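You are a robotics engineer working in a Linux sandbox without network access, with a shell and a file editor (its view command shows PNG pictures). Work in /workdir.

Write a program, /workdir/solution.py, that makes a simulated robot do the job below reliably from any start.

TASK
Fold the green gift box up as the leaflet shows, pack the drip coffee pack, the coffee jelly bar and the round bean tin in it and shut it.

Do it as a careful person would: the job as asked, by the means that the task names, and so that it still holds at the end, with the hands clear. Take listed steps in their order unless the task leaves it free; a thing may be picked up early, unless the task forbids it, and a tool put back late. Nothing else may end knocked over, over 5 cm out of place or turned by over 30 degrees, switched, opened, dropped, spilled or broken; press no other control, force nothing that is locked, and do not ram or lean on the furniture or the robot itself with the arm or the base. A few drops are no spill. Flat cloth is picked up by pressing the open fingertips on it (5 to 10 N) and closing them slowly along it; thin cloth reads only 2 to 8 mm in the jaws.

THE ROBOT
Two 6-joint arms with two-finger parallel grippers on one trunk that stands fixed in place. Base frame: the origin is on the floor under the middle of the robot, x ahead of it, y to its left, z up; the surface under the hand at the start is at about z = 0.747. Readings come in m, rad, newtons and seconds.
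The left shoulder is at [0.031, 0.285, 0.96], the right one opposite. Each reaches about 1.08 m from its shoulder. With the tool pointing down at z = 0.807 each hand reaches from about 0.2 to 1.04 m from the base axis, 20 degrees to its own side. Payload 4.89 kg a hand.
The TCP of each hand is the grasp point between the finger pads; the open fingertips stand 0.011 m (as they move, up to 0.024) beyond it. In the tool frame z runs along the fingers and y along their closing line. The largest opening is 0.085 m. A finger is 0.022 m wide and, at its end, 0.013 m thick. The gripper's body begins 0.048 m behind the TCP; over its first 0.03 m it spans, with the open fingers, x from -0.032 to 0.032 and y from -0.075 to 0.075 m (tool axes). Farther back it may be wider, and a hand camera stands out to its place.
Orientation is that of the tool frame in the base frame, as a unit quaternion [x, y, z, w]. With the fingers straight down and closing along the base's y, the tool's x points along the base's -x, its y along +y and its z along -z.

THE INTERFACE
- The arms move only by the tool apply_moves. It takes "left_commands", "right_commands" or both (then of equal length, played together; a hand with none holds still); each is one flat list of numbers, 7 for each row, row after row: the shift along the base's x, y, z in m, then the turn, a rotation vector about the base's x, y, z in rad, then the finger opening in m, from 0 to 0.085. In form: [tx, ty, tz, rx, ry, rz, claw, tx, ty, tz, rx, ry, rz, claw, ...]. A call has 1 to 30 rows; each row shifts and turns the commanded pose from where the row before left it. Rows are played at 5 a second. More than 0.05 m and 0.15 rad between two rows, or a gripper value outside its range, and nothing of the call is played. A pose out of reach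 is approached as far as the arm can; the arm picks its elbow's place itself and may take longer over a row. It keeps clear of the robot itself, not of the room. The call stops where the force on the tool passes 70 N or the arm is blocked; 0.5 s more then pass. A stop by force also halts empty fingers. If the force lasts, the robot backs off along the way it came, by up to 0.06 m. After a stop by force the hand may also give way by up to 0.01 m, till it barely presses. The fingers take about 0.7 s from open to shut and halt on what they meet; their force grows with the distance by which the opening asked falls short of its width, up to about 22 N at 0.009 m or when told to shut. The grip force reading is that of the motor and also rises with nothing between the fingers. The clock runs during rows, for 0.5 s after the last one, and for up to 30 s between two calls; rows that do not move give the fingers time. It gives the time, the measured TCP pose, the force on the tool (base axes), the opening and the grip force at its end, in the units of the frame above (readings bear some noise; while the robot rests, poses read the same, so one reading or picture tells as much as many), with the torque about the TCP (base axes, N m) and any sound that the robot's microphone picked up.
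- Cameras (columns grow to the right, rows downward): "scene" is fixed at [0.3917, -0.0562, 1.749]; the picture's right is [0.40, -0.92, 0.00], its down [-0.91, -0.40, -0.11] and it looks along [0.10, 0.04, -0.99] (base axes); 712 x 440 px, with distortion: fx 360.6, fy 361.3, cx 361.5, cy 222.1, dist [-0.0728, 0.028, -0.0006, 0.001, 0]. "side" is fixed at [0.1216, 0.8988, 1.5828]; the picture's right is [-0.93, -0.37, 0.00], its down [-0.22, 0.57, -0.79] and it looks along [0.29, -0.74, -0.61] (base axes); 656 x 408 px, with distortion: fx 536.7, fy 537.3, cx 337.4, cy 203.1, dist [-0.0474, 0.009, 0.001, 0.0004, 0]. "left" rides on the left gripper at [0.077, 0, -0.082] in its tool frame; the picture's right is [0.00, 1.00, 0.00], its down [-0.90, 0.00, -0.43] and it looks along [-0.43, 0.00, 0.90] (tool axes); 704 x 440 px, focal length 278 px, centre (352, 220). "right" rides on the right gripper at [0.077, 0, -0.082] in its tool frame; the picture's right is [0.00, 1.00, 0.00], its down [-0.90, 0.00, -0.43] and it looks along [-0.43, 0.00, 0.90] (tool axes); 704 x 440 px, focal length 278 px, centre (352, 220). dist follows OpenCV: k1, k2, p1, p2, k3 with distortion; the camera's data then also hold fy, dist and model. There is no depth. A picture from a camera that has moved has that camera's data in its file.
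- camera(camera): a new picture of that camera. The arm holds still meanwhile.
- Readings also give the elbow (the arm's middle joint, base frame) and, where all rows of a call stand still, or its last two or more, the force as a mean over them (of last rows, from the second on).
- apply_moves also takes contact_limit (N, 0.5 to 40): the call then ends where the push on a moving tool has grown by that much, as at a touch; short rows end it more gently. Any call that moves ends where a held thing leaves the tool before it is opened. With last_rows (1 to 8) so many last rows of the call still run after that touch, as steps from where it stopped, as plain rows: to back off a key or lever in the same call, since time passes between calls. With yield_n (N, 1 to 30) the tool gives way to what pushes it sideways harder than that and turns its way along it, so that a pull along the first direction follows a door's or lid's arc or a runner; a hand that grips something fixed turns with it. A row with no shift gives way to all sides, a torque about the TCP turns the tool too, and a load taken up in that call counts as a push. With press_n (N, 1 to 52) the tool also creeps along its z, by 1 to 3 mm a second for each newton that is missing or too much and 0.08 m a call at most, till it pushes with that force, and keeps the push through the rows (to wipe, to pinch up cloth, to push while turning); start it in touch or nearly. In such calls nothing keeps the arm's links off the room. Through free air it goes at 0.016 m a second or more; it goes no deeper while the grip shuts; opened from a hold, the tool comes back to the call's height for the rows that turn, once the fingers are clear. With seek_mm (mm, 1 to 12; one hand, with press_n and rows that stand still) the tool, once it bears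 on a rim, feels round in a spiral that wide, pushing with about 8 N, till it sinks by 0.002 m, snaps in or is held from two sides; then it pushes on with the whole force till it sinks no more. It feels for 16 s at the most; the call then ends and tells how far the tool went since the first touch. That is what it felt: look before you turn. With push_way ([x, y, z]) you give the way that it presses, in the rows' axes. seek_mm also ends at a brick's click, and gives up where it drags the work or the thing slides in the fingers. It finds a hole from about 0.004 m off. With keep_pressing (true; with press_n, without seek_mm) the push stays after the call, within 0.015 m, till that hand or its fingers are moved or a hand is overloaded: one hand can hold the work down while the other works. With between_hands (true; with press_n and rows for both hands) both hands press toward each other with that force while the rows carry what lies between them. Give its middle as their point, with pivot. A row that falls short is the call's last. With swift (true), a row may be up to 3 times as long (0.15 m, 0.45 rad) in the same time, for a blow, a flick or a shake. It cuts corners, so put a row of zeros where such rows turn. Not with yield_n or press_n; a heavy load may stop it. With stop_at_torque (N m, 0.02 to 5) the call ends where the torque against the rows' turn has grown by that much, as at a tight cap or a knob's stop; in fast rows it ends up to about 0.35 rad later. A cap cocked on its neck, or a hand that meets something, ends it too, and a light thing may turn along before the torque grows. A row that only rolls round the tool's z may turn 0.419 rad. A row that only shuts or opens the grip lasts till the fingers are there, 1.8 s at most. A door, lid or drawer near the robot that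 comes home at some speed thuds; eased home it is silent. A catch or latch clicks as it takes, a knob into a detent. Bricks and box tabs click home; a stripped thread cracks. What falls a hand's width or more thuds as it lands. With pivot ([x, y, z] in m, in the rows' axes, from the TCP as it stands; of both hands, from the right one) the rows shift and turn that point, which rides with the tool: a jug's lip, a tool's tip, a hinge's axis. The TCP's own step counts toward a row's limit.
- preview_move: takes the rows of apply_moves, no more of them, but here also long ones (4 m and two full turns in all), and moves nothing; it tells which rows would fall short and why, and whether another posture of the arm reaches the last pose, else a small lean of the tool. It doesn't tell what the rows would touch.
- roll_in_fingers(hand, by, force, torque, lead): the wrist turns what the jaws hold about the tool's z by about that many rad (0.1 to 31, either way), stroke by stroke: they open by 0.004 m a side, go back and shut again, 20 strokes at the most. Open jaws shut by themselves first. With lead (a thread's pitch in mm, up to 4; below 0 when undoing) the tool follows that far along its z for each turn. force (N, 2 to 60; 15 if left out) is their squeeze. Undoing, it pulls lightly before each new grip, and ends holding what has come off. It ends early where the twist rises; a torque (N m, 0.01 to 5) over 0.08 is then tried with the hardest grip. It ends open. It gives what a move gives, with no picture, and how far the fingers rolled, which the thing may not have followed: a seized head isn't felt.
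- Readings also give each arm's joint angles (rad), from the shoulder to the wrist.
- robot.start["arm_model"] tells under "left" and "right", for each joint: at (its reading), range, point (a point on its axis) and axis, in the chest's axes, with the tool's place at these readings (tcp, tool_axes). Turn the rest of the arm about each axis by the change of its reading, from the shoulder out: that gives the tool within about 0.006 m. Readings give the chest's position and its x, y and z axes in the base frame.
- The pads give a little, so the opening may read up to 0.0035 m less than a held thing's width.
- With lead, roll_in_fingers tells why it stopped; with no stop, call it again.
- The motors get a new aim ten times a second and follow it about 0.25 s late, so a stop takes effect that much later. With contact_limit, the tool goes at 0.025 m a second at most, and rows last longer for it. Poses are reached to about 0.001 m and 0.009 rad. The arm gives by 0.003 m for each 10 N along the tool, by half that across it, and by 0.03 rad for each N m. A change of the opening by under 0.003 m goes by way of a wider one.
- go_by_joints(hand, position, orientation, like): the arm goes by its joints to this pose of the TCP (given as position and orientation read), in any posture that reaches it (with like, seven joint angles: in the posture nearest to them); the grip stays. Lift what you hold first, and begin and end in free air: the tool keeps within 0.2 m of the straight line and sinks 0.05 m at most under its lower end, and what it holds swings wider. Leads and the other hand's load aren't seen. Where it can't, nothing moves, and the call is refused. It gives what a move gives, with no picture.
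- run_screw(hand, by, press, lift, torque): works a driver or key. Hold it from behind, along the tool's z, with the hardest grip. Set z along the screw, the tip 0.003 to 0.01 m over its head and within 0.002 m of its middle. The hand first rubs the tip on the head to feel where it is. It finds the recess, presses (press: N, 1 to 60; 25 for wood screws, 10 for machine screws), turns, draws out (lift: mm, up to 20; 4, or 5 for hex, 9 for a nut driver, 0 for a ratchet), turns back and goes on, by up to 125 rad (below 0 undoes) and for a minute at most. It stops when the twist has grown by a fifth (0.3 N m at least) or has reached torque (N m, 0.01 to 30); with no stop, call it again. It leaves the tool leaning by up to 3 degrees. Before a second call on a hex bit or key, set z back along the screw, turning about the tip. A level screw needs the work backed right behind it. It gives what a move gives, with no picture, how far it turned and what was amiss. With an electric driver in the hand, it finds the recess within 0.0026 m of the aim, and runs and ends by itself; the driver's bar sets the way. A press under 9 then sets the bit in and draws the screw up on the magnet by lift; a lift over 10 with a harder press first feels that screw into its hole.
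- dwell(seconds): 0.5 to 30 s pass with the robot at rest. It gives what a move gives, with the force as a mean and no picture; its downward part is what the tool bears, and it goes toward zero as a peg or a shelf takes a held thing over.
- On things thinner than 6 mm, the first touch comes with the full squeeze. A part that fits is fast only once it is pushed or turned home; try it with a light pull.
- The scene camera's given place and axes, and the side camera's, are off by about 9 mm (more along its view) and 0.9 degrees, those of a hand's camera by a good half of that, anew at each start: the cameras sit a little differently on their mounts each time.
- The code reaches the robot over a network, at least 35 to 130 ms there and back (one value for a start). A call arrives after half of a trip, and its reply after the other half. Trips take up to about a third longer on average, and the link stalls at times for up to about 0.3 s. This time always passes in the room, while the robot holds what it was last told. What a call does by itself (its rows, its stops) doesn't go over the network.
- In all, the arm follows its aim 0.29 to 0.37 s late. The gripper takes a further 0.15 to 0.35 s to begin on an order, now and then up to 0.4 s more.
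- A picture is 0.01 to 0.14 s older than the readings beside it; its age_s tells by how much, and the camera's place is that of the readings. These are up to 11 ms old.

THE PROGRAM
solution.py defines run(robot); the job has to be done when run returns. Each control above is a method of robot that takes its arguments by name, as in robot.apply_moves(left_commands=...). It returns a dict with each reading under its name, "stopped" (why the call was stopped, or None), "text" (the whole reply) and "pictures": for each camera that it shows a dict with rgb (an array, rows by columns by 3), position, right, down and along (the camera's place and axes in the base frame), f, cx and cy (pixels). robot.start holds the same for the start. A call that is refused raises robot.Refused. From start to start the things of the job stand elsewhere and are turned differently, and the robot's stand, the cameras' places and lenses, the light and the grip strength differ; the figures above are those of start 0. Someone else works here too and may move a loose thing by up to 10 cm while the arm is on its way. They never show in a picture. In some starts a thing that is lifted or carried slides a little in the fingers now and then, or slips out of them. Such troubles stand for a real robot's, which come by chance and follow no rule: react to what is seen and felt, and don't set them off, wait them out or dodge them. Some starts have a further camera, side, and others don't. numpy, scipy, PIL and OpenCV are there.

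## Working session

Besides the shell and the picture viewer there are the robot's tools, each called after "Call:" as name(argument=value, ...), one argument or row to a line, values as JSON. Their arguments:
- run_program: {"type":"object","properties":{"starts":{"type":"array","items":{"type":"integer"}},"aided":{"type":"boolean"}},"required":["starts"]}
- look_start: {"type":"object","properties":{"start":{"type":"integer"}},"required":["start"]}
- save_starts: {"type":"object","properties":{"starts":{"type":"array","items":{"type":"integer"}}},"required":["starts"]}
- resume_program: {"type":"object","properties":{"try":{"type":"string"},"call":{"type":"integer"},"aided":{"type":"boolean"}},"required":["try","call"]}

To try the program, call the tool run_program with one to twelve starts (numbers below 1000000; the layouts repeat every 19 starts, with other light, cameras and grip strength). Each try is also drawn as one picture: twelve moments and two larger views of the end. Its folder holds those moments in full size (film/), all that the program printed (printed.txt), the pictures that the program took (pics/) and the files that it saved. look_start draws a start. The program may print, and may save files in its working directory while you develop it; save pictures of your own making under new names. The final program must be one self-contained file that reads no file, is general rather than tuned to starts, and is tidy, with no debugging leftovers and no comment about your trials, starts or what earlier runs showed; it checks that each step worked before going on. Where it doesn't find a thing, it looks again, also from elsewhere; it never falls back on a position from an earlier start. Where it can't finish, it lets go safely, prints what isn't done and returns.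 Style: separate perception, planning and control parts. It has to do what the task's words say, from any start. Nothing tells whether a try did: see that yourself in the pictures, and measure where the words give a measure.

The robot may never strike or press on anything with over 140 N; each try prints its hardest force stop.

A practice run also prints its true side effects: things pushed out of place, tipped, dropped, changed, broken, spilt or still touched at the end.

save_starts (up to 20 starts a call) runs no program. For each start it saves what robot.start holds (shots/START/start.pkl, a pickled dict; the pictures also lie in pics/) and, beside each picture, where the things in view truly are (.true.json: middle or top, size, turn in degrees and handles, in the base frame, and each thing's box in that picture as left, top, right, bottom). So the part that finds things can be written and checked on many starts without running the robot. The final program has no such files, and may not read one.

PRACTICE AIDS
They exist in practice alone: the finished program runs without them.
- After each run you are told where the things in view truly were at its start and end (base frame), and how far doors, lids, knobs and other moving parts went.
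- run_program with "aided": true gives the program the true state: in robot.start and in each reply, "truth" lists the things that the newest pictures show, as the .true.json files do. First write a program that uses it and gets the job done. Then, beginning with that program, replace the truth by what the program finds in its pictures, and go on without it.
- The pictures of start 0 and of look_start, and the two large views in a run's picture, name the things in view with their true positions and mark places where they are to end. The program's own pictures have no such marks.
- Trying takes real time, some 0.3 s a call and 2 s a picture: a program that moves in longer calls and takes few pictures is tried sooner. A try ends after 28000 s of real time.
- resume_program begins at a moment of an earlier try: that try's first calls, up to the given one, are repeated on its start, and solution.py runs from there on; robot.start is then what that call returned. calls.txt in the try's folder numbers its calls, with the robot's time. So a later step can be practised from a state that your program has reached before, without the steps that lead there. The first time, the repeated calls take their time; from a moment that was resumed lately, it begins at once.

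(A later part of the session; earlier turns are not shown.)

```bash
cd /workdir && cat src/30_plan.py src/40_control.py
```

```text
# ======================================================================================
# Planning: where things go, and the poses of the hands for each fold
# ======================================================================================

WIDE = 0.085
ARM_ROOT = vec(0.06, 0.42, 0.96)        # the left arm's first axis at shoulder height
ARM_REACH, WRIST = 0.90, 0.266          # from there to the wrist, and from the wrist to the fingertips
FINGERS = np.array([(x, side * y, -z) for x in (-0.011, 0.011) for side in (-1, 1)
                    for y, z in ((0.0065, 0), (0.013, 0.008), (0.013, 0.04))])
UPRIGHT = 89.0                          # the back wall while the lid is worked


def leaning(hand, out=0.0, back=0.0, roll=0.0):
    """Fingers down, with the hand leaning to its own side and to -u. A roll of 90 has the camera outside."""
    return turn(V, -back) * turn(U, -SIDE[hand] * out) * turn(Z, -SIDE[hand] * roll) * DOWN


def standoff(rot, normal):
    """How far the shut fingertips stay from a panel's middle plane when they touch it on the side `normal`."""
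    return float((rot.apply(FINGERS) @ -normal).max()) + HALF_CARD


def within_reach(hand, pose):
    """The pose, leaning toward the shoulder about its fingertips as far as the arm's length asks."""
    root = ARM_ROOT * vec(1, SIDE[hand], 1)
    for lean in range(0, 31, 2):
        trial = pose.turned(turn(np.cross(Z, root - pose.tip), lean), pose.tip)
        if np.linalg.norm(trial.tip - trial.rot.apply(Z) * WRIST - root) < ARM_REACH:
            break
    return trial


def lookout(place, hand, aside=0.24, ahead=0.0, height=0.27, heading=0.0):
    """A hand clear of the work, with its camera on it."""
    frame = Placed(place.x, place.y)
    return within_reach(hand, frame.hand((ahead, SIDE[hand] * aside, height), turn(Z, heading) * DOWN, WIDE))


# ---- Room on the table

class Layout:
    """The free table top, and where the box and the goods should go on it."""

    def __init__(self, table, blank):
        self.table = table
        band = table[:, np.abs(GRID_Y[0] - blank.y) < 0.25].mean(axis=1)
        self.near = float(GRID_X[np.argmax(band > 0.5), 0])
        self.blocked = cv2.dilate((~table & (GRID_X > self.near + 0.06)).astype(np.uint8), disc(0.03)) > 0

    def room_for(self, box, wishes):
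        """The box, shifted to lie on the free table and near the wished-for places (place, weight)."""
        half = int(0.3 / CELL)
        shape = stencil(box, half)
        trouble = np.pad(self.blocked + 0.1 * (GRID_X < self.near - 0.03), half).astype(np.float32)
        cost = cv2.matchTemplate(trouble, shape, cv2.TM_CCORR) * CELL ** 2 * 10
        for place, weight in wishes:
            cost += weight * ((GRID_X - place.x) ** 2 + (GRID_Y - place.y) ** 2)
        cell = np.unravel_index(np.argmin(cost), cost.shape)
        return replace(box, x=float(GRID_X[cell]), y=float(GRID_Y[cell]))

    def folding_place(self, box):
        """Square to the robot, near the table's edge, where both hands reach round the open blank."""
        wish = Placed(float(np.clip(0.56, self.near + 0.07, self.near + 0.11)), 0.07)
        return self.room_for(replace(box, yaw=0.0), [(wish, 1.0)])

    def packing_place(self, box):
        """Far enough from the robot's body for hands that lean toward it."""
        return replace(box, x=max(box.x, 0.54), yaw=0.0)

    def route(self, box, goal):
        """The places through which the blank slides and turns to a goal."""
        span, stops = wrap(goal.yaw - box.yaw), [box]
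        count = int(abs(span) / 12) + 1
        for step in range(count):
            stop = replace(box, yaw=box.yaw + span * step / count)
            stops.append(self.room_for(stop, [(goal, 1.0), (stops[-1], 0.5 if step else 2.0)]))
        return stops + [replace(goal, yaw=box.yaw + span)]

    def keep_clear(self, blank):
        """The cells that the blank and the fingers will pass over."""
        goal = self.folding_place(blank)
        zone = np.any([footprint(stop, 0.03) for stop in self.route(blank, goal)], axis=0)
        return zone | ((np.abs(GRID_X - goal.x) < 0.11) & (np.abs(GRID_Y - goal.y) < 0.285))

    def parking_place(self, good, others, zone):
        """The nearest free place for a good outside the zone, with its length along x."""
        taken = np.any([cv2.dilate(zone.astype(np.uint8), disc(0.06)) > 0,
                        cv2.dilate(self.blocked.astype(np.uint8), disc(0.05)) > 0,
                        *[footprint(other, 0.075) for other in others]], axis=0)
        free = ~taken & (GRID_X > max(self.near + 0.07, 0.38)) & (np.hypot(GRID_X, GRID_Y) < 0.97)
        cost = np.where(free, np.hypot(GRID_X - good.x, GRID_Y - good.y), np.inf)
        cell = np.unravel_index(np.argmin(cost), cost.shape)
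        return replace(good, x=float(GRID_X[cell]), y=float(GRID_Y[cell]), yaw=0.0) if free.any() else None


# ---- The front and the back wall

LIFT_V = 0.035                          # beside the notch in the front wall's edge


def floor_hold(box, hand, v):
    """A fingertip on the floor, in line with the other hand's push on the front wall and leaning away from it."""
    away = unit(box.way(0.6, 0, 0) + SIDE[hand] * V)
    rot = turn(np.cross(Z, away), 32) * DOWN
    return Pose(box.point(0.032, v, HALF_CARD + standoff(rot, Z)), rot)


def edge_finger(box, v, u, z, back=0.0):
    """The shut fingers in front of the front wall, with their leading edge at (u, z)."""
    rot = turn(V, -back) * DOWN
    return box.hand(vec(u, v, z) + rot.apply(0.011 * U), rot)


def edge_ramp(box, v):
    """Pushes against the flat wall's edge and rises with it. The finger gains a little on the edge's arc all the
    way, so the lightly held blank slides and the push that carries the edge up by friction never slackens."""
    length = FRONT_U - FLOOR_U
    return [edge_finger(box, v, 0.004 + 0.3 * z - FLOOR_U - np.sqrt(length ** 2 - z ** 2), z)
            for z in np.linspace(0.002, 0.042, 6)]


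def wall_push(box, v):
    """From under the lifted edge until the front wall is past upright."""
    arc = ((0.075, 4, 0), (0.064, 4, 0), (0.057, 12, 3), (0.057, 25, 7), (0.057, 38, 11), (0.055, 52, 15),
           (0.048, 68, 15), (0.045, 85, 15), (0.045, 100, 15))
    return [edge_finger(box, v, -FLOOR_U - radius * cos(angle), radius * sin(angle), back)
            for radius, angle, back in arc]


def front_grip(box, hand, wall, floor=0.0, width=0.0, height=0.03, out=30, roll=-90):
    """The fingers astride the front wall, which is folded by `wall` on a floor tipped up by `floor`."""
    radius = 2 * FLOOR_U + 0.002 * min(1, floor / 30)
    crease = vec(FLOOR_U - radius * cos(floor), SIDE[hand] * 0.035, radius * sin(floor) + HALF_CARD)
    tilt = floor + wall - 90
    return box.hand(crease + turn(V, tilt).apply(Z) * height, leaning(hand, out, -tilt, roll), width)


def carried(pose, start, stop):
    """The pose of a hand that holds a thing, once the thing has gone from one place to another."""
    return pose.turned(turn(Z, stop.yaw - start.yaw), start.centre).shifted(stop.centre - start.centre)


def lid_hold(box, hand):
    rot = leaning(hand, 45, -12, -90)
    return box.hand((0.215, SIDE[hand] * 0.055, 0.0095), rot)


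def floor_flip(box, hand):
    """Carries the floor over the back crease. The hand stays nearly upright, the front wall giving way."""
    return [front_grip(box, hand, 90 - floor + np.clip(floor - 100, 0, 20), floor)
            for floor in (0, 10, 20, 30, 45, 60, 75, 90, 105, 120, 130, 136)]


# ---- The ears and the side walls

def ear_sweep(box, hand, wall):
    """A finger that sweeps one wall's ear from flat to well past its fold. The back ear is met with the hand
    rolled, to stay clear of the lid's wing."""
    s, end = SIDE[hand], 1 if wall == "back" else -1
    if wall == "front":
        stages = [(angle, 15, 0, 0, 0.024) for angle in (-25, 0, 22, 45, 67, 90, 112, 135)]
    else:
        stages = [(-15, 43, 0, 90, 0.04), (0, 40, 0, 90, 0.034), (22, 40, 5, 75, 0.026), (45, 38, 12, 50, 0.022),
                  (67, 32, 20, 25, 0.022), (90, 25, 25, 5, 0.022), (112, 18, 25, 0, 0.022), (135, 15, 25, 0, 0.022)]
    fold = box.value(wall)
    upward, inward = vec(end * cos(fold), 0, sin(fold)), vec(-end * sin(fold), 0, cos(fold))
    poses = []
    for angle, out, back, roll, height in stages:
        rot = leaning(hand, out, back, roll)
        along, behind = s * V * cos(angle) + inward * sin(angle), s * V * sin(angle) - inward * cos(angle)
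        point = vec(end * FLOOR_U, s * EAR_V, HALF_CARD) + upward * height + along * 0.036
        poses.append(box.hand(point + behind * standoff(rot, behind), rot))
    return poses


def strip_finger(box, hand, radius, angle, out=45):
    """A finger under a side strip, on an arc about its crease."""
    rot = leaning(hand, out, 0, -90)
    return box.hand(vec(0, SIDE[hand] * (FLOOR_V + radius * cos(angle)), radius * sin(angle)) - rot.apply(0.011 * U), rot)


def ear_press(box, hand, u, z):
    """The open fingers over the top edges of the two ears of one side."""
    return box.hand((u, SIDE[hand] * 0.093, z), leaning(hand, 12, 0, 90), 0.068)


def roll_finger(box, hand, v, z, width=0.042):
    """The open hand that rolls a side strip over the ears, by the place of its inner finger."""
    return box.hand((-0.006, SIDE[hand] * v, z), leaning(hand, 0, 8), width, finger=-SIDE[hand] * V)


def rim_press(box, hand, z):
    return box.hand((0, SIDE[hand] * 0.088, z), leaning(hand, 15, 12))


# ---- The goods

SLOTS = {DRIP: (0.015, 0.050), JELLY: (-0.03, -0.060), TIN: (-0.01, -0.01)}   # v when set down, and at the end


def good_grip(good, hand, height=0.0, heading=0.0):
    """The fingers across a good, `height` over the grasp; of the headings that fit, the one nearest `heading`."""
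    kind = good.kind
    yaw = heading if kind.is_round else heading + wrap(good.yaw - heading, 180)
    depth = 0.011 if kind.is_round else 0.015
    pose = Placed(good.x, good.y, yaw).hand((0, 0, kind.height - depth + height), DOWN, kind.width)
    return within_reach(hand, pose)


def in_box(box, kind, v):
    return Good(*box.point(0, v, 0)[:2], box.yaw, kind)


def good_push(box, kind, start, end):
    """A finger that goes down behind a good in the box and slides it from one v to another."""
    behind = np.sign(start - end)
    first, last = (v + behind * (kind.width / 2 + 0.013) for v in (start, end))
    return [box.hand((0, v, z), DOWN) for v, z in ((first + behind * 0.004, 0.045), (first + behind * 0.004, 0.006),
                                                   (last, 0.006), (last + behind * 0.003, 0.006),
                                                   (last + behind * 0.003, 0.05))]


# ---- The lid

def with_lid(box, shut, **folds):
    """The box with its lid `shut` degrees past upright."""
    return box.changed({"back": UPRIGHT, "lid": shut + 90 - UPRIGHT, **folds})


def wing_fork(box, hand, wing, width, beyond=0.009):
    """The fingers astride a wing from the lid's far end."""
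    s = SIDE[hand]
    rot, shift = box.changed({f"{hand} wing": wing}).frames()[f"{hand} wing"]
    fingers = facing(vec(-cos(5), -s * sin(5), 0), s * V)
    return box.hand(rot @ vec(0.190 + beyond, s * 0.1155, 0) + shift, Rotation.from_matrix(rot) * fingers, width)


def wing_prop(box, hand, aside=0.0, above=0.0):
    """A fingertip on a side wall's top, under the wing's edge: it keeps the lid from sinking."""
    rot = leaning(hand, 50)
    return box.hand(vec(-0.037, SIDE[hand] * (0.088 + aside), 0.0675 + above) - rot.apply(SIDE[hand] * 0.0065 * V), rot)


def tuck_finger(box, hand, tuck, radius=0.04, back=20, gap=0.0):
    """The front finger of the open hand on the outside of the tuck flap."""
    rot = leaning(hand, 10, back, 90)
    flap, shift = box.changed({"tuck": tuck}).frames()["tuck"]
    outside, closing = -flap[:, 2], rot.apply(V)
    corner = min(0, -np.sign(closing @ U) * 0.0065 * closing @ outside) - 0.011 * abs(rot.apply(U) @ outside)
    point = flap @ vec(TUCK_U + radius, SIDE[hand] * 0.01, 0) + shift + outside * (HALF_CARD + gap - corner)
    return box.hand(point, rot, 0.05, finger=-U)


def lid_corner(box, hand, tuck):
    """One fingertip on the lid and one on the tuck flap: the opening sets the flap's angle."""
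    frames = box.changed({"tuck": tuck}).frames()
    on_tuck, on_lid = (frames[name][0] @ vec(TUCK_U + u, 0, -HALF_CARD) + frames[name][1]
                       for name, u in (("tuck", 0.036), ("lid", -0.036)))
    fingers = np.cross(V, on_lid - on_tuck)
    return box.hand((on_tuck + on_lid) / 2, facing(fingers, SIDE[hand] * V), float(np.linalg.norm(on_lid - on_tuck)))


def lid_press(box, hand, z):
    return box.hand((-0.03, 0, z), leaning(hand, 10, 10))


# ======================================================================================
# Control
# ======================================================================================

ROW_TIME, MOST_ROWS = 0.2, 30


class Mishap(Exception):
    """A move, a grip or a look did not go as planned; the step may be tried again."""


class Arms:
    """Moves the hands through poses, and keeps track of what they were last told and what they felt."""

    def __init__(self, robot):
        self.robot, self.reading, self.clicks = robot, robot.start, 0
        self.aim = {hand: self.measured(hand).opened(min(WIDE, self.width(hand))) for hand in HANDS}

    def measured(self, hand):
        rot = Rotation.from_quat(self.reading[f"{hand}_orientation"])
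        return Pose(np.array(self.reading[f"{hand}_position"]) + rot.apply(TIP * Z), rot, self.width(hand))

    def width(self, hand):
        return max(0.0, float(self.reading[f"{hand}_width"]))

    def call(self, control, **arguments):
        try:
            self.reading = getattr(self.robot, control)(**arguments)
        except self.robot.Refused as refusal:
            raise Mishap(f"{control} was refused: {refusal}") from refusal
        self.clicks += sum(line.count("click") for line in self.reading["text"].splitlines() if "heard" in line)

    def rows(self, paths, speed, spin):
        """The paths cut into rows of poses, in step with each other and led by the present aims."""
        rows = [{hand: self.aim[hand] for hand in paths}]
        for goals in zip(*paths.values()):
            starts, goals = rows[-1], dict(zip(paths, goals))
            time = max(max(np.linalg.norm(goals[hand].tip - starts[hand].tip) / speed,
                           np.degrees((goals[hand].rot * starts[hand].rot.inv()).magnitude()) / spin) for hand in paths)
            count = max(1, int(np.ceil(time / ROW_TIME - 1e-6)))
            rows += [{hand: starts[hand].toward(goals[hand], (i + 1) / count) for hand in paths} for i in range(count)]
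        return rows

    def play(self, rows, options):
        commands = {f"{hand}_commands": [float(number) for last, row in zip(rows, rows[1:]) for number in (
            *(row[hand].tcp - last[hand].tcp), *(row[hand].rot * last[hand].rot.inv()).as_rotvec(), row[hand].width)]
            for hand in rows[0]}
        self.call("apply_moves", **commands, **options)
        stopped, fell_short = self.reading["stopped"], "out of reach" in self.reading["text"]
        for hand, pose in rows[-1].items():
            on_course = not (stopped or fell_short or "press_n" in options)
            self.aim[hand] = pose if on_course else self.measured(hand).opened(pose.width)
        if fell_short and any(np.linalg.norm(pose.tcp - self.aim[hand].tcp) > 0.004 for hand, pose in rows[-1].items()):
            raise Mishap("a pose was out of reach")
        return stopped

    def move(self, paths, speed=0.22, spin=40, rest=0, carrying=False, **options):
        """Moves the hands, each to a pose or through a list of poses. Returns whether a touch ended the move."""
        paths = {hand: path if isinstance(path, list) else [path] for hand, path in paths.items()}
        rows = self.rows({hand: path + path[-1:] * rest for hand, path in paths.items()}, speed, spin)
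        while len(rows) > 1:
            stopped = self.play(rows[:MOST_ROWS + 1], options)
            if not stopped:
                rows = rows[MOST_ROWS:]
            elif "as much as was asked" in stopped:
                return True
            elif "left the tool" in stopped and not carrying:
                # Card that slides out from between the fingers ends the call too: go on with the rest.
                played = int(re.search(r"row (\d+)", stopped).group(1))
                rest_of_rows = rows[min(played + 1, len(rows) - 1):]
                rows = self.rows({hand: [row[hand] for row in rest_of_rows] for hand in paths}, speed, spin)
            else:
                raise Mishap(stopped.split(";")[0])
        return False

    def go(self, hand, path, **how):
        return self.move({hand: path}, **how)

    def shift(self, hand, shift, **how):
        return self.go(hand, self.aim[hand].shifted(shift), **how)

    def grip(self, hand, width, **how):
        self.go(hand, self.aim[hand].opened(width), rest=3, **how)

    def wait(self, seconds):
        self.call("dwell", seconds=seconds)

    def press(self, hand, force, keep=False, rest=6):
        """Presses straight down from where the hand is."""
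        self.go(hand, self.aim[hand], rest=rest, press_n=force, push_way=[0, 0, -1], keep_pressing=keep)

    def hold_down(self, hand, pose, force):
        """Sets a fingertip down from just above a pose and keeps it pressing."""
        self.go(hand, pose.shifted(0.012 * Z))
        self.go(hand, pose.shifted(0.002 * Z), speed=0.05)
        self.press(hand, force, keep=True)

    def lift_off(self, hand, shift=0.03 * Z):
        """Ends a press. The push lingers in the robot's own aim, so that is set anew in free air."""
        self.shift(hand, shift)
        pose = self.measured(hand).opened(self.aim[hand].width)
        self.call("go_by_joints", hand=hand, position=pose.tcp.tolist(), orientation=pose.rot.as_quat().tolist(),
                  like=list(self.reading[f"{hand}_joint angles"]))
        self.aim[hand] = pose
```

```bash
cd /workdir && cat src/50_job.py
```

```text
# ======================================================================================
# The job
# ======================================================================================

PINCHED = 0.0008                        # an opening over this has card between the fingers
LID_PARTS = ("back", "lid", "tuck", "left wing", "right wing")


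def strip_parts(hand):
    return tuple(f"{hand} {part}" for part in ("outer", "bridge", "inner"))


def distance(one, other):
    return float(np.hypot(one.x - other.x, one.y - other.y))


def check(condition, trouble):
    if not condition:
        raise Mishap(trouble)


class Job:
    """The steps of the job. Each checks its own result and raises Mishap if it is not there."""

    def __init__(self, robot):
        self.arms, self.eyes = Arms(robot), Eyes(robot)
        self.box = self.layout = None
        self.holder = None              # the hand that pinches the front wall
        self.carrying = None            # the hand that carries a good

    def steps(self):
        """What each step is to do, its action, and the folds that it may change."""
        ears = {hand: (f"{hand} front ear", f"{hand} back ear", "back") for hand in HANDS}
        return [
            ("find the blank", self.survey, ()),
            ("move the goods out of the way", self.clear_table, ()),
            ("raise the front wall", self.raise_front, ("front",)),
            ("slide the blank into place", self.place_blank, ("front",)),
            ("fold the front and back walls", self.fold_walls, ("front", "back")),
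            *[(f"fold the {hand} ears in", partial(self.fold_ears, hand), ears[hand]) for hand in ("right", "left")],
            *[(f"raise the {hand} wall", partial(self.raise_side, hand), strip_parts(hand)) for hand in HANDS],
            *[(f"roll the {hand} wall over", partial(self.roll_side, hand), strip_parts(hand)) for hand in HANDS],
            ("slide the box into place", self.place_box, ()),
            *[(f"pack the {kind.name}", partial(self.pack, kind), ()) for kind in GOODS],
            ("shut the lid", self.shut_lid, LID_PARTS),
        ]

    def attempt(self, action, folds, tries=4):
        for _ in range(tries):
            try:
                return action()
            except Mishap as mishap:
                print(f"Trying again: {mishap}.")
                self.withdraw()
                if self.layout is not None:
                    self.look(*folds)
        raise Mishap("it failed at every try")

    # ---- Looking, and getting about

    def park(self, *hands):
        self.arms.move({hand: lookout(self.box, hand) for hand in hands or HANDS})

    def free_hands(self):
        return [hand for hand in HANDS if self.arms.aim[hand].tip[2] > TABLE + 0.22 and hand != self.carrying]

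    def expect(self, folds):
        self.box = self.box.changed(folds)

    def look(self, *unsure):
        """Finds the box anew; if the pictures do not settle it, from other places too."""
        views = []
        for elsewhere in (None, (0.16, -0.05, 0.33), (0.3, 0.05, 0.36)):
            if elsewhere and self.free_hands():
                self.arms.move({hand: lookout(self.box, hand, *elsewhere) for hand in self.free_hands()})
            views = self.eyes.views() + views[:3]
            for far in (False, True):
                box, agreement, doubt = fit_box(views, self.box, unsure, far)
                if agreement > 0.7 and doubt < 0.002:
                    self.box = box
                    return
        raise Mishap("the box was not seen as it should be")

    def close_in(self, plan):
        """Takes the hands to the poses that `plan` gives for the box, and follows the box if it has been moved."""
        for _ in range(4):
            known = self.box
            self.arms.move(plan(known))
            self.look()
            if distance(known, self.box) < 0.005 and abs(known.yaw - self.box.yaw) < 3:
                self.box = known
                return
            self.arms.move({hand: self.arms.aim[hand].shifted(0.08 * Z) for hand in plan(known)})
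        raise Mishap("the box does not stay where it is")

    def withdraw(self):
        """Lets go of everything, a carried good down on the table, and takes both hands up and clear."""
        arms = self.arms
        for hand in HANDS:
            if hand == self.carrying and arms.width(hand) > 0.01:
                arms.shift(hand, (TABLE - arms.aim[hand].tip[2]) * Z, contact_limit=4)
            if arms.aim[hand].tip[2] < TABLE + 0.22:
                if arms.width(hand) > PINCHED:
                    arms.grip(hand, min(WIDE, arms.width(hand) + 0.015))
                arms.lift_off(hand, arms.aim[hand].rot.apply(-0.06 * Z))
                arms.shift(hand, max(0, TABLE + 0.25 - arms.aim[hand].tip[2]) * Z)
        self.holder = self.carrying = None
        if self.box is not None:
            self.park()

    def hold_front(self, hand, wall, **style):
        """Pinches the front wall and brings it to an angle; `style` goes to front_grip."""
        arms = self.arms
        if self.holder != hand:
            self.let_front_go()
            angle, width = max(70, self.box.value("front")), 0.04 if self.box.value("front") > 70 else 0.06
            self.close_in(lambda box: {hand: [front_grip(box, hand, angle, 0, width, height, **style)
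                                              for height in (0.16, 0.1)]})
            arms.go(hand, front_grip(self.box, hand, angle, 0, width, **style), speed=0.1)
            arms.grip(hand, 0.0)
            self.holder = hand
        arms.go(hand, front_grip(self.box, hand, wall, **style), speed=0.1)
        self.check_hold()
        self.expect({"front": wall})
        self.look()

    def check_hold(self):
        check(self.arms.width(self.holder) > PINCHED, "the front wall is not between the fingers")

    def let_front_go(self):
        if self.holder is not None:
            hand, self.holder = self.holder, None
            self.arms.grip(hand, 0.04)
            self.arms.shift(hand, self.arms.aim[hand].rot.apply(-0.07 * Z))
            self.arms.shift(hand, 0.08 * Z)
            self.park(hand)

    # ---- The table

    def survey(self):
        """Finds the blank, and from views of it all round learns the cameras' errors and the free table."""
        blank = find_blank(self.eyes.first_views()) if self.box is None else None
        for place in (Placed(0.6, 0.0), Placed(0.45, 0.15), Placed(0.7, -0.1)):
            if blank is None:
                self.arms.move({hand: lookout(place, hand, 0.3, height=0.33) for hand in HANDS})
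                blank = find_blank(self.eyes.views())
        check(blank is not None, "the blank was not seen")
        self.box, middle, views = blank, Placed(*blank.point(0.05, 0, 0)[:2]), []
        for hand in HANDS:
            for heading in (65, -65):
                self.arms.move({hand: lookout(middle, hand, 0.03, 0, 0.24, heading * SIDE[hand]),
                                OTHER[hand]: lookout(middle, OTHER[hand], 0.33, -0.03, 0.3)}, spin=42)
                views += self.eyes.views(hand, *([OTHER[hand]] if heading > 0 else []))
        self.park()
        views += self.eyes.views(*self.eyes.mounts)
        blank = self.eyes.calibrate(views)
        check(blank is not None, "the views of the blank do not agree")
        self.box, self.layout = blank, Layout(find_table(views, blank), blank)

    def find(self, *kinds):
        """The goods of these kinds, sought from ever other places until all are seen."""
        found = {}
        for elsewhere in (None, (0.42, 0, 0.3), (0.3, 0.15, 0.3), (0.12, -0.1, 0.33)):
            if elsewhere:
                self.arms.move({hand: lookout(self.box, hand, *elsewhere) for hand in self.free_hands()})
            views = self.eyes.views()
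            found = {kind: found.get(kind) or find_good(views, kind, self.layout.table) for kind in kinds}
            if all(found.values()):
                return list(found.values())
        raise Mishap("not seen: " + ", ".join(kind.name for kind, good in found.items() if good is None))

    def pick(self, good):
        """Picks a good up after a last look from close by, and returns the hand that has it."""
        arms, kind = self.arms, good.kind
        hand, height = "left" if good.y > self.box.y else "right", 0.15
        for _ in range(6):
            arms.go(hand, good_grip(good, hand, height).opened(WIDE))
            around = np.hypot(GRID_X - good.x, GRID_Y - good.y) < 0.16
            known, good = good, find_good(self.eyes.views(hand), kind, around)
            check(good is not None, f"the {kind.name} is not where it was")
            if height < 0.1 and distance(known, good) < 0.005:
                break
            if height < 0.1:
                arms.shift(hand, 0.1 * Z)
            height = 0.05 if distance(known, good) < 0.03 and height > 0.1 else 0.15
        else:
            raise Mishap(f"the {kind.name} does not stay where it is")
        heading, width = arms.aim[hand].heading, kind.width + 0.02
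        arms.go(hand, good_grip(good, hand, 0.025, heading).opened(width), rest=1)
        touched = arms.go(hand, good_grip(good, hand, 0, heading).opened(width), contact_limit=6)
        check(not touched, f"the fingers met something beside the {kind.name}")
        arms.grip(hand, 0.0)
        self.carrying = hand
        self.carry(kind, [arms.aim[hand], good_grip(good, hand, 0.11, heading)])
        return hand

    def carry(self, kind, path):
        self.arms.go(self.carrying, path, speed=0.18, carrying=True)
        check(abs(self.arms.width(self.carrying) - kind.width) < 0.005, f"the {kind.name} is not in the fingers")

    def put_down(self, place, slack):
        """Lowers the carried good onto a place until it touches, opens by `slack` and rises."""
        arms, hand = self.arms, self.carrying
        self.carry(place.kind, [good_grip(place, hand, height) for height in (0.11, 0.025)])
        arms.go(hand, good_grip(place, hand, -0.001), contact_limit=4, carrying=True)
        self.carrying = None
        arms.grip(hand, place.kind.width + slack)
        arms.go(hand, good_grip(place, hand, 0.04).opened(place.kind.width + slack), speed=0.1)
        arms.go(hand, good_grip(place, hand, 0.12).opened(place.kind.width + slack))

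    def clear_table(self):
        """Parks the goods that lie where the blank or the fingers will pass."""
        for _ in range(6):
            goods, zone = self.find(*GOODS), self.layout.keep_clear(self.box)
            in_the_way = [good for good in goods if (footprint(good, 0.005) & zone).any()]
            if not in_the_way:
                return
            good = max(in_the_way, key=lambda good: distance(good, self.box))
            place = self.layout.parking_place(good, [other for other in goods if other is not good], zone)
            check(place is not None, f"there is no room for the {good.kind.name}")
            self.pick(good)
            self.put_down(place, 0.02)
            self.park()
            self.look()
        raise Mishap("the goods are still in the way")

    # ---- The front and the back wall

    def raise_front(self):
        """Lifts the flat wall by its edge, then pushes it up from below; the other hand holds the floor."""
        if self.box.value("front") > 40:
            return
        arms = self.arms
        hand = "left" if sin(self.box.yaw) < 0.1 else "right"
        other, v = OTHER[hand], LIFT_V * SIDE[hand] * (1 if cos(self.box.yaw) > 0 else -1)
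        self.close_in(lambda box: {hand: edge_finger(box, v, -0.135, 0.08),
                                   other: floor_hold(box, other, v).shifted(0.08 * Z)})
        arms.hold_down(other, floor_hold(self.box, other, v), 6)
        if self.box.value("front") < 13:
            arms.go(hand, edge_finger(self.box, v, -FRONT_U - 0.004, 0.012))
            arms.go(hand, [edge_finger(self.box, v, -FRONT_U + gain, -0.0015) for gain in (-0.004, 0.003)], speed=0.03)
            arms.go(hand, edge_ramp(self.box, v), speed=0.05)
            arms.wait(4)
            arms.go(hand, edge_finger(self.box, v, -0.135, 0.06))
            self.box = replace(self.box.changed({"front": 20}), **dict(zip("xy", self.box.point(0.015, 0, 0))))
            self.look("front")
            check(self.box.value("front") >= 13, "the front wall's edge did not come up")
        arms.go(hand, wall_push(self.box, v), speed=0.1)
        arms.wait(3)
        arms.shift(hand, self.box.way(-0.03, 0, 0.06))
        arms.lift_off(other)
        arms.move({side: arms.aim[side].shifted(0.1 * Z) for side in HANDS})
        self.park()
        self.expect({"front": 52})
        self.look("front")
        check(self.box.value("front") > 40, "the front wall did not stay up")

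    def place_blank(self):
        """Slides and turns the blank by its front wall to where both hands can work on it."""
        goal = self.layout.folding_place(self.box)
        route = self.layout.route(self.box, goal)
        hand = "left" if np.mean([stop.point(-FLOOR_U, 0, 0)[1] for stop in route]) > goal.y else "right"
        span = route[-1].yaw - route[0].yaw
        roll = min((-90, 90), key=lambda roll: abs(wrap(self.box.yaw - SIDE[hand] * roll) + span / 2))
        self.arms.go(OTHER[hand], lookout(goal, OTHER[hand], 0.33))
        self.hold_front(hand, 90, out=0, roll=roll)
        self.slide(self.layout.route(self.box, goal))
        self.expect({"front": 55})
        self.look("front")
        check(distance(self.box, goal) < 0.02 and abs(self.box.yaw) < 5, "the blank did not arrive")

    def slide(self, route):
        """Takes the box by its pinched front wall through these places, and lets go."""
        grip = self.arms.aim[self.holder]
        self.arms.go(self.holder, [carried(grip, self.box, stop) for stop in route], speed=0.08, spin=25)
        self.box = replace(self.box, x=route[-1].x, y=route[-1].y, yaw=wrap(route[-1].yaw))
        self.let_front_go()
        self.park()

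    def fold_walls(self):
        """Sets both creases by folding them far past upright and waiting, since the card springs back. The back
        crease is folded by carrying the floor over it while the lid is held flat."""
        arms, hand, other = self.arms, "right", "left"
        self.hold_front(hand, 90)
        if self.box.value("back") < 50:
            arms.go(other, lid_hold(self.box, other).shifted(0.13 * Z))
            arms.hold_down(other, lid_hold(self.box, other), 15)
            flip = floor_flip(self.box, hand)
            arms.go(hand, flip, speed=0.15)
            arms.wait(9)
            arms.go(hand, flip[:6:-1], speed=0.15)
            arms.lift_off(other)
            arms.shift(other, vec(0, 0.15, 0.12))
            self.park(other)
            arms.go(hand, flip[6::-1], speed=0.15)
            self.check_hold()
            self.expect({"back": 60})
            self.look("back")
        overfold = [front_grip(self.box, hand, wall) for wall in (90, 105, 120, 136.5)]
        arms.go(hand, overfold, speed=0.1)
        arms.wait(9)
        arms.go(hand, overfold[::-1], speed=0.1)
        self.let_front_go()
        self.expect({"front": 80})
        self.look("front", "back")
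        check(self.box.value("front") > 70 and self.box.value("back") > 48, "the walls did not stay up")

    # ---- The side walls

    def fold_ears(self, hand):
        arms, s = self.arms, SIDE[hand]
        self.hold_front(OTHER[hand], 80)
        ears = {wall: f"{hand} {wall} ear" for wall in ("front", "back")}
        arms.go(hand, self.box.hand((-0.05, s * 0.22, 0.2), DOWN))
        for wall, ear in ears.items():
            if self.box.value(ear) < 65:
                sweep, way = ear_sweep(self.box, hand, wall), self.box.way
                arms.go(hand, [sweep[0].shifted(way(0, s * 0.07, 0.09)), sweep[0].shifted(way(0, s * 0.045, 0.015)),
                               sweep[0]])
                arms.go(hand, sweep[1:], speed=0.1)
                arms.wait(7)
                arms.go(hand, [sweep[-2], sweep[-3], sweep[-3].shifted(way(0, s * 0.02, 0.005)),
                               sweep[-3].shifted(way(-0.02, s * 0.06, 0.07))])
                self.expect({ear: 80})
        arms.shift(hand, 0.08 * Z)
        self.park(hand)
        self.look(*ears.values(), "back")
        check(all(self.box.value(ear) >= 65 for ear in ears.values()), f"the {hand} ears did not stay in")

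    def raise_side(self, hand):
        """Tips the box a little to get a finger under the side strip, and folds that upright."""
        arms, other, s = self.arms, OTHER[hand], SIDE[hand]
        self.hold_front(other, 80)
        box, level = self.box, arms.aim[other]

        def arc(*stops):
            return [strip_finger(box, hand, *stop) for stop in stops]

        arms.go(hand, arc((0.2, 35), (0.16, 7)))
        arms.go(other, level.turned(turn(box.way(1, 0, 0), s * 8), box.point(0, -s * FLOOR_V, 0)), speed=0.1)
        arms.go(hand, arc((0.14, 8), (0.12, 10)), speed=0.1)
        arms.go(other, level, speed=0.1)
        arms.go(hand, arc((0.10, 14), (0.085, 20), (0.078, 28), (0.072, 42, 42), (0.055, 60, 40), (0.047, 75, 35),
                          (0.047, 91, 30)), speed=0.1)
        arms.wait(5)
        arms.go(hand, arc((0.047, 70, 35), (0.06, 45, 42), (0.14, 20, 42), (0.2, 35)))
        self.park(hand)
        self.expect({f"{hand} outer": 49})
        self.look(f"{hand} outer")
        check(self.box.value(f"{hand} outer") > 35, f"the {hand} wall did not stay up")

    def square_walls(self, hand):
        """With the front wall pinched upright, draws the back wall upright by its ear and keeps both ears down."""
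        arms, box = self.arms, self.box
        arms.go(hand, [box.hand((-0.02, SIDE[hand] * 0.17, 0.22), DOWN, 0.068),
                       *[ear_press(box, hand, u, z) for u, z in ((0, 0.2), (0.02, 0.1), (0.033, 0.078))]])
        arms.go(hand, ear_press(box, hand, 0.033, 0.069), speed=0.05)
        arms.press(hand, 4)
        for _ in range(3):
            arms.shift(hand, box.way(-0.012, 0, 0), speed=0.02, rest=3, press_n=5, push_way=[0, 0, -1])
        arms.press(hand, 12, keep=True, rest=8)
        self.expect({"back": 87})

    def roll_side(self, hand):
        """Rolls a side strip over the ears and presses its tabs home. The ears pass under it only while the front
        and the back wall stand upright, which the other hand sees to until one side is locked."""
        arms, other = self.arms, OTHER[hand]
        locked = self.box.value(f"{other} inner") > 70
        self.hold_front("left" if locked else hand, 89)
        if not locked:
            self.square_walls(other)
            self.let_front_go()
            self.look("back")
            check(self.box.value("back") > 80, "the back wall did not come upright")
        clicks, box = arms.clicks, self.box

        def path(*stops):
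            return [roll_finger(box, hand, *stop) for stop in stops]

        arms.go(hand, path((0.24, 0.14), (0.205, 0.085)))
        arms.go(hand, path((0.18, 0.085), (0.145, 0.105), (0.11, 0.115), (0.085, 0.112), (0.065, 0.098), (0.055, 0.08),
                           (0.055, 0.06)), speed=0.08)
        arms.go(hand, path((0.058, 0.045, 0.036), (0.064, 0.03, 0.029)), speed=0.05)
        for stop in path((0.072, 0.018, 0.02), (0.080, 0.014, 0.012), (0.084, 0.014, 0.008), (0.0865, 0.014, 0.003)):
            arms.go(hand, stop, speed=0.03, rest=3)
        check(arms.width(hand) < 0.011, f"the {hand} inner wall did not come flat")
        arms.go(hand, path((0.074, 0.014, 0.03)), rest=2)
        arms.go(hand, path((0.074, 0.09, 0.03), (0.09, 0.11, 0.03)))
        arms.go(hand, rim_press(box, hand, 0.09), rest=2)
        arms.go(hand, rim_press(box, hand, 0.072), speed=0.05)
        for force in (8, 16, 25):
            if force == 8 or arms.clicks < clicks + 2:
                arms.press(hand, force)
        arms.lift_off(hand)
        if not locked:
            arms.lift_off(other, 0.05 * Z)
            arms.shift(other, box.way(-0.03, SIDE[other] * 0.03, 0.06))
        self.let_front_go()
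        self.park()
        self.expect({**dict.fromkeys(strip_parts(hand), 90), f"{hand} front ear": 90, f"{hand} back ear": 90})
        self.look(*strip_parts(hand), "back")
        check(arms.clicks >= clicks + 2, f"the {hand} tabs did not click home")

    def place_box(self):
        goal = self.layout.packing_place(self.box)
        if distance(self.box, goal) > 0.02 or abs(self.box.yaw) > 10:
            self.hold_front("left", 89)
            self.slide([goal])
            self.look()

    # ---- Packing and shutting

    def pack(self, kind):
        """Sets a good down where the fingers have room, and slides it to its end of the box."""
        arms, (start, end) = self.arms, SLOTS[kind]
        hand = self.pick(*self.find(kind))
        self.carry(kind, good_grip(in_box(self.box, kind, SIDE[hand] * 0.22), hand, 0.11).shifted(-0.02 * U))
        self.look()
        self.put_down(in_box(self.box, kind, start), 0.005)
        if start != end:
            down, push, *away = good_push(self.box, kind, start, end)[1:]
            arms.go(hand, good_push(self.box, kind, start, end)[:2], speed=0.1)
            arms.go(hand, [push, *away], speed=0.05)
        arms.go(hand, self.box.hand((0, 0, 0.13), DOWN, WIDE), rest=2)
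        good, quality = fit_good(self.eyes.views(hand), in_box(self.box, kind, end))
        self.park()
        self.look()
        check(quality > 0.3 and distance(good, in_box(self.box, kind, end)) < 0.012, f"the {kind.name} is not in its place")

    def shut_lid(self):
        self.fold_wings()
        self.fold_tuck()
        self.close_lid()

    def fold_wings(self):
        """Folds both wings in and leads them between the side walls, where they stay; a finger then props the lid."""
        arms = self.arms
        self.close_in(lambda box: {hand: [box.hand((0, SIDE[hand] * 0.2, 0.25), DOWN, 0.04),
                                          wing_fork(box, hand, box.value(f"{hand} wing"), 0.04, 0.06)] for hand in HANDS})
        box = self.box

        def both(stops, **how):
            arms.move({hand: [wing_fork(state, hand, box.value(f"{hand} wing") if wing is None else wing, width)
                              for state, wing, width in stops] for hand in HANDS}, **how)

        def leave(hand, shut):
            def fork(beyond, aside):
                return wing_fork(with_lid(box, shut), hand, 93, 0.03, beyond).shifted(box.way(0, SIDE[hand] * aside, 0))

            arms.go(hand, fork(0.009, 0.001), rest=2)
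            arms.go(hand, fork(0.009, 0.008), speed=0.05)
            arms.go(hand, [fork(0.049, 0.008), fork(0.064, 0.09)], speed=0.12)

        both([(box, None, 0.04)], speed=0.1)
        both([(box, None, 0.005)], rest=3)
        start = max(box.value(f"{hand} wing") for hand in HANDS)
        both([(box, wing, 0.005) for wing in (20, 40, 60, 80, 100, 94) if wing > start], speed=0.1, spin=34)
        both([(box, 94, 0.0)], rest=3)
        check(all(arms.width(hand) > PINCHED for hand in HANDS), "a wing is not between the fingers")
        start = box.value("back") + box.value("lid") - 90
        both([(with_lid(box, shut), 93, 0.0) for shut in (10, 20, 30, 40, 50, 59) if shut > start], speed=0.08)
        arms.wait(8)
        both([(with_lid(box, shut), 93, 0.0) for shut in (48, 38, 29)], speed=0.08)
        leave("left", 29)
        self.box = with_lid(box, 29, **{"left wing": 87, "right wing": 93})
        self.look()
        arms.go("left", [wing_prop(self.box, "left", 0.07, 0.03), wing_prop(self.box, "left", 0.025, 0.004)])
        arms.go("left", wing_prop(self.box, "left", 0, 0.003), speed=0.05)
        arms.press("left", 10, keep=True)
        arms.go("right", wing_fork(with_lid(box, 35), "right", 93, 0.0), speed=0.05)
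        leave("right", 35)
        self.box = with_lid(self.box, 33, **{"right wing": 87})
        self.look("left wing", "right wing")
        check(all(self.box.value(f"{hand} wing") > 75 for hand in HANDS), "a wing is outside the walls")

    def fold_tuck(self):
        """Folds the tuck flap far enough to set its crease, while the lid rests on the propping finger."""
        arms, box, start = self.arms, with_lid(self.box, 38), self.box.value("tuck")
        arms.go("right", [tuck_finger(self.box, "right", start, gap=0.04).shifted(box.way(0, -0.13, 0.02)),
                          tuck_finger(self.box, "right", start, gap=0.03)])
        arms.go("right", [tuck_finger(self.box, "right", start),
                          *[tuck_finger(box, "right", tuck, back=25 if tuck > 100 else 20)
                            for tuck in (10, 30, 50, 70, 90, 110, 125, 135) if tuck > start]], speed=0.08)
        arms.wait(7)
        arms.go("right", [tuck_finger(box, "right", tuck, 0.037) for tuck in (115, 95)], speed=0.08)
        arms.shift("left", box.way(0, 0.006, 0.008), speed=0.05)
        arms.lift_off("left", box.way(-0.01, 0.08, 0.04))
        self.park("left")
        self.expect({"tuck": 100})
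        self.look()

    def close_lid(self):
        """Leads the tuck flap's edge in behind the front wall, and presses the lid down."""
        arms, hand, box = self.arms, "right", self.box
        arms.go(hand, [lid_corner(with_lid(box, shut), hand, tuck) for shut, tuck in (
            (40, 107), (46, 116), (52, 121), (58, 119), (64, 113), (68, 106))], speed=0.04, spin=15, rest=2)
        arms.grip(hand, 0.06)
        arms.shift(hand, 0.06 * Z)
        arms.go(hand, lid_press(box, hand, 0.13), rest=2)
        arms.go(hand, lid_press(box, hand, 0.072), speed=0.05)
        arms.press(hand, 8, keep=True)
        arms.wait(8)
        arms.lift_off(hand)
        self.park()
        arms.wait(3)
        self.box = with_lid(box, 90, tuck=88)
        self.look("lid", "tuck", "left wing", "right wing")
        check(self.box.value("lid") > 84 and all(self.box.value(name) > 75 for name in LID_PARTS[2:]),
              "the lid is not shut with its flaps inside")
```

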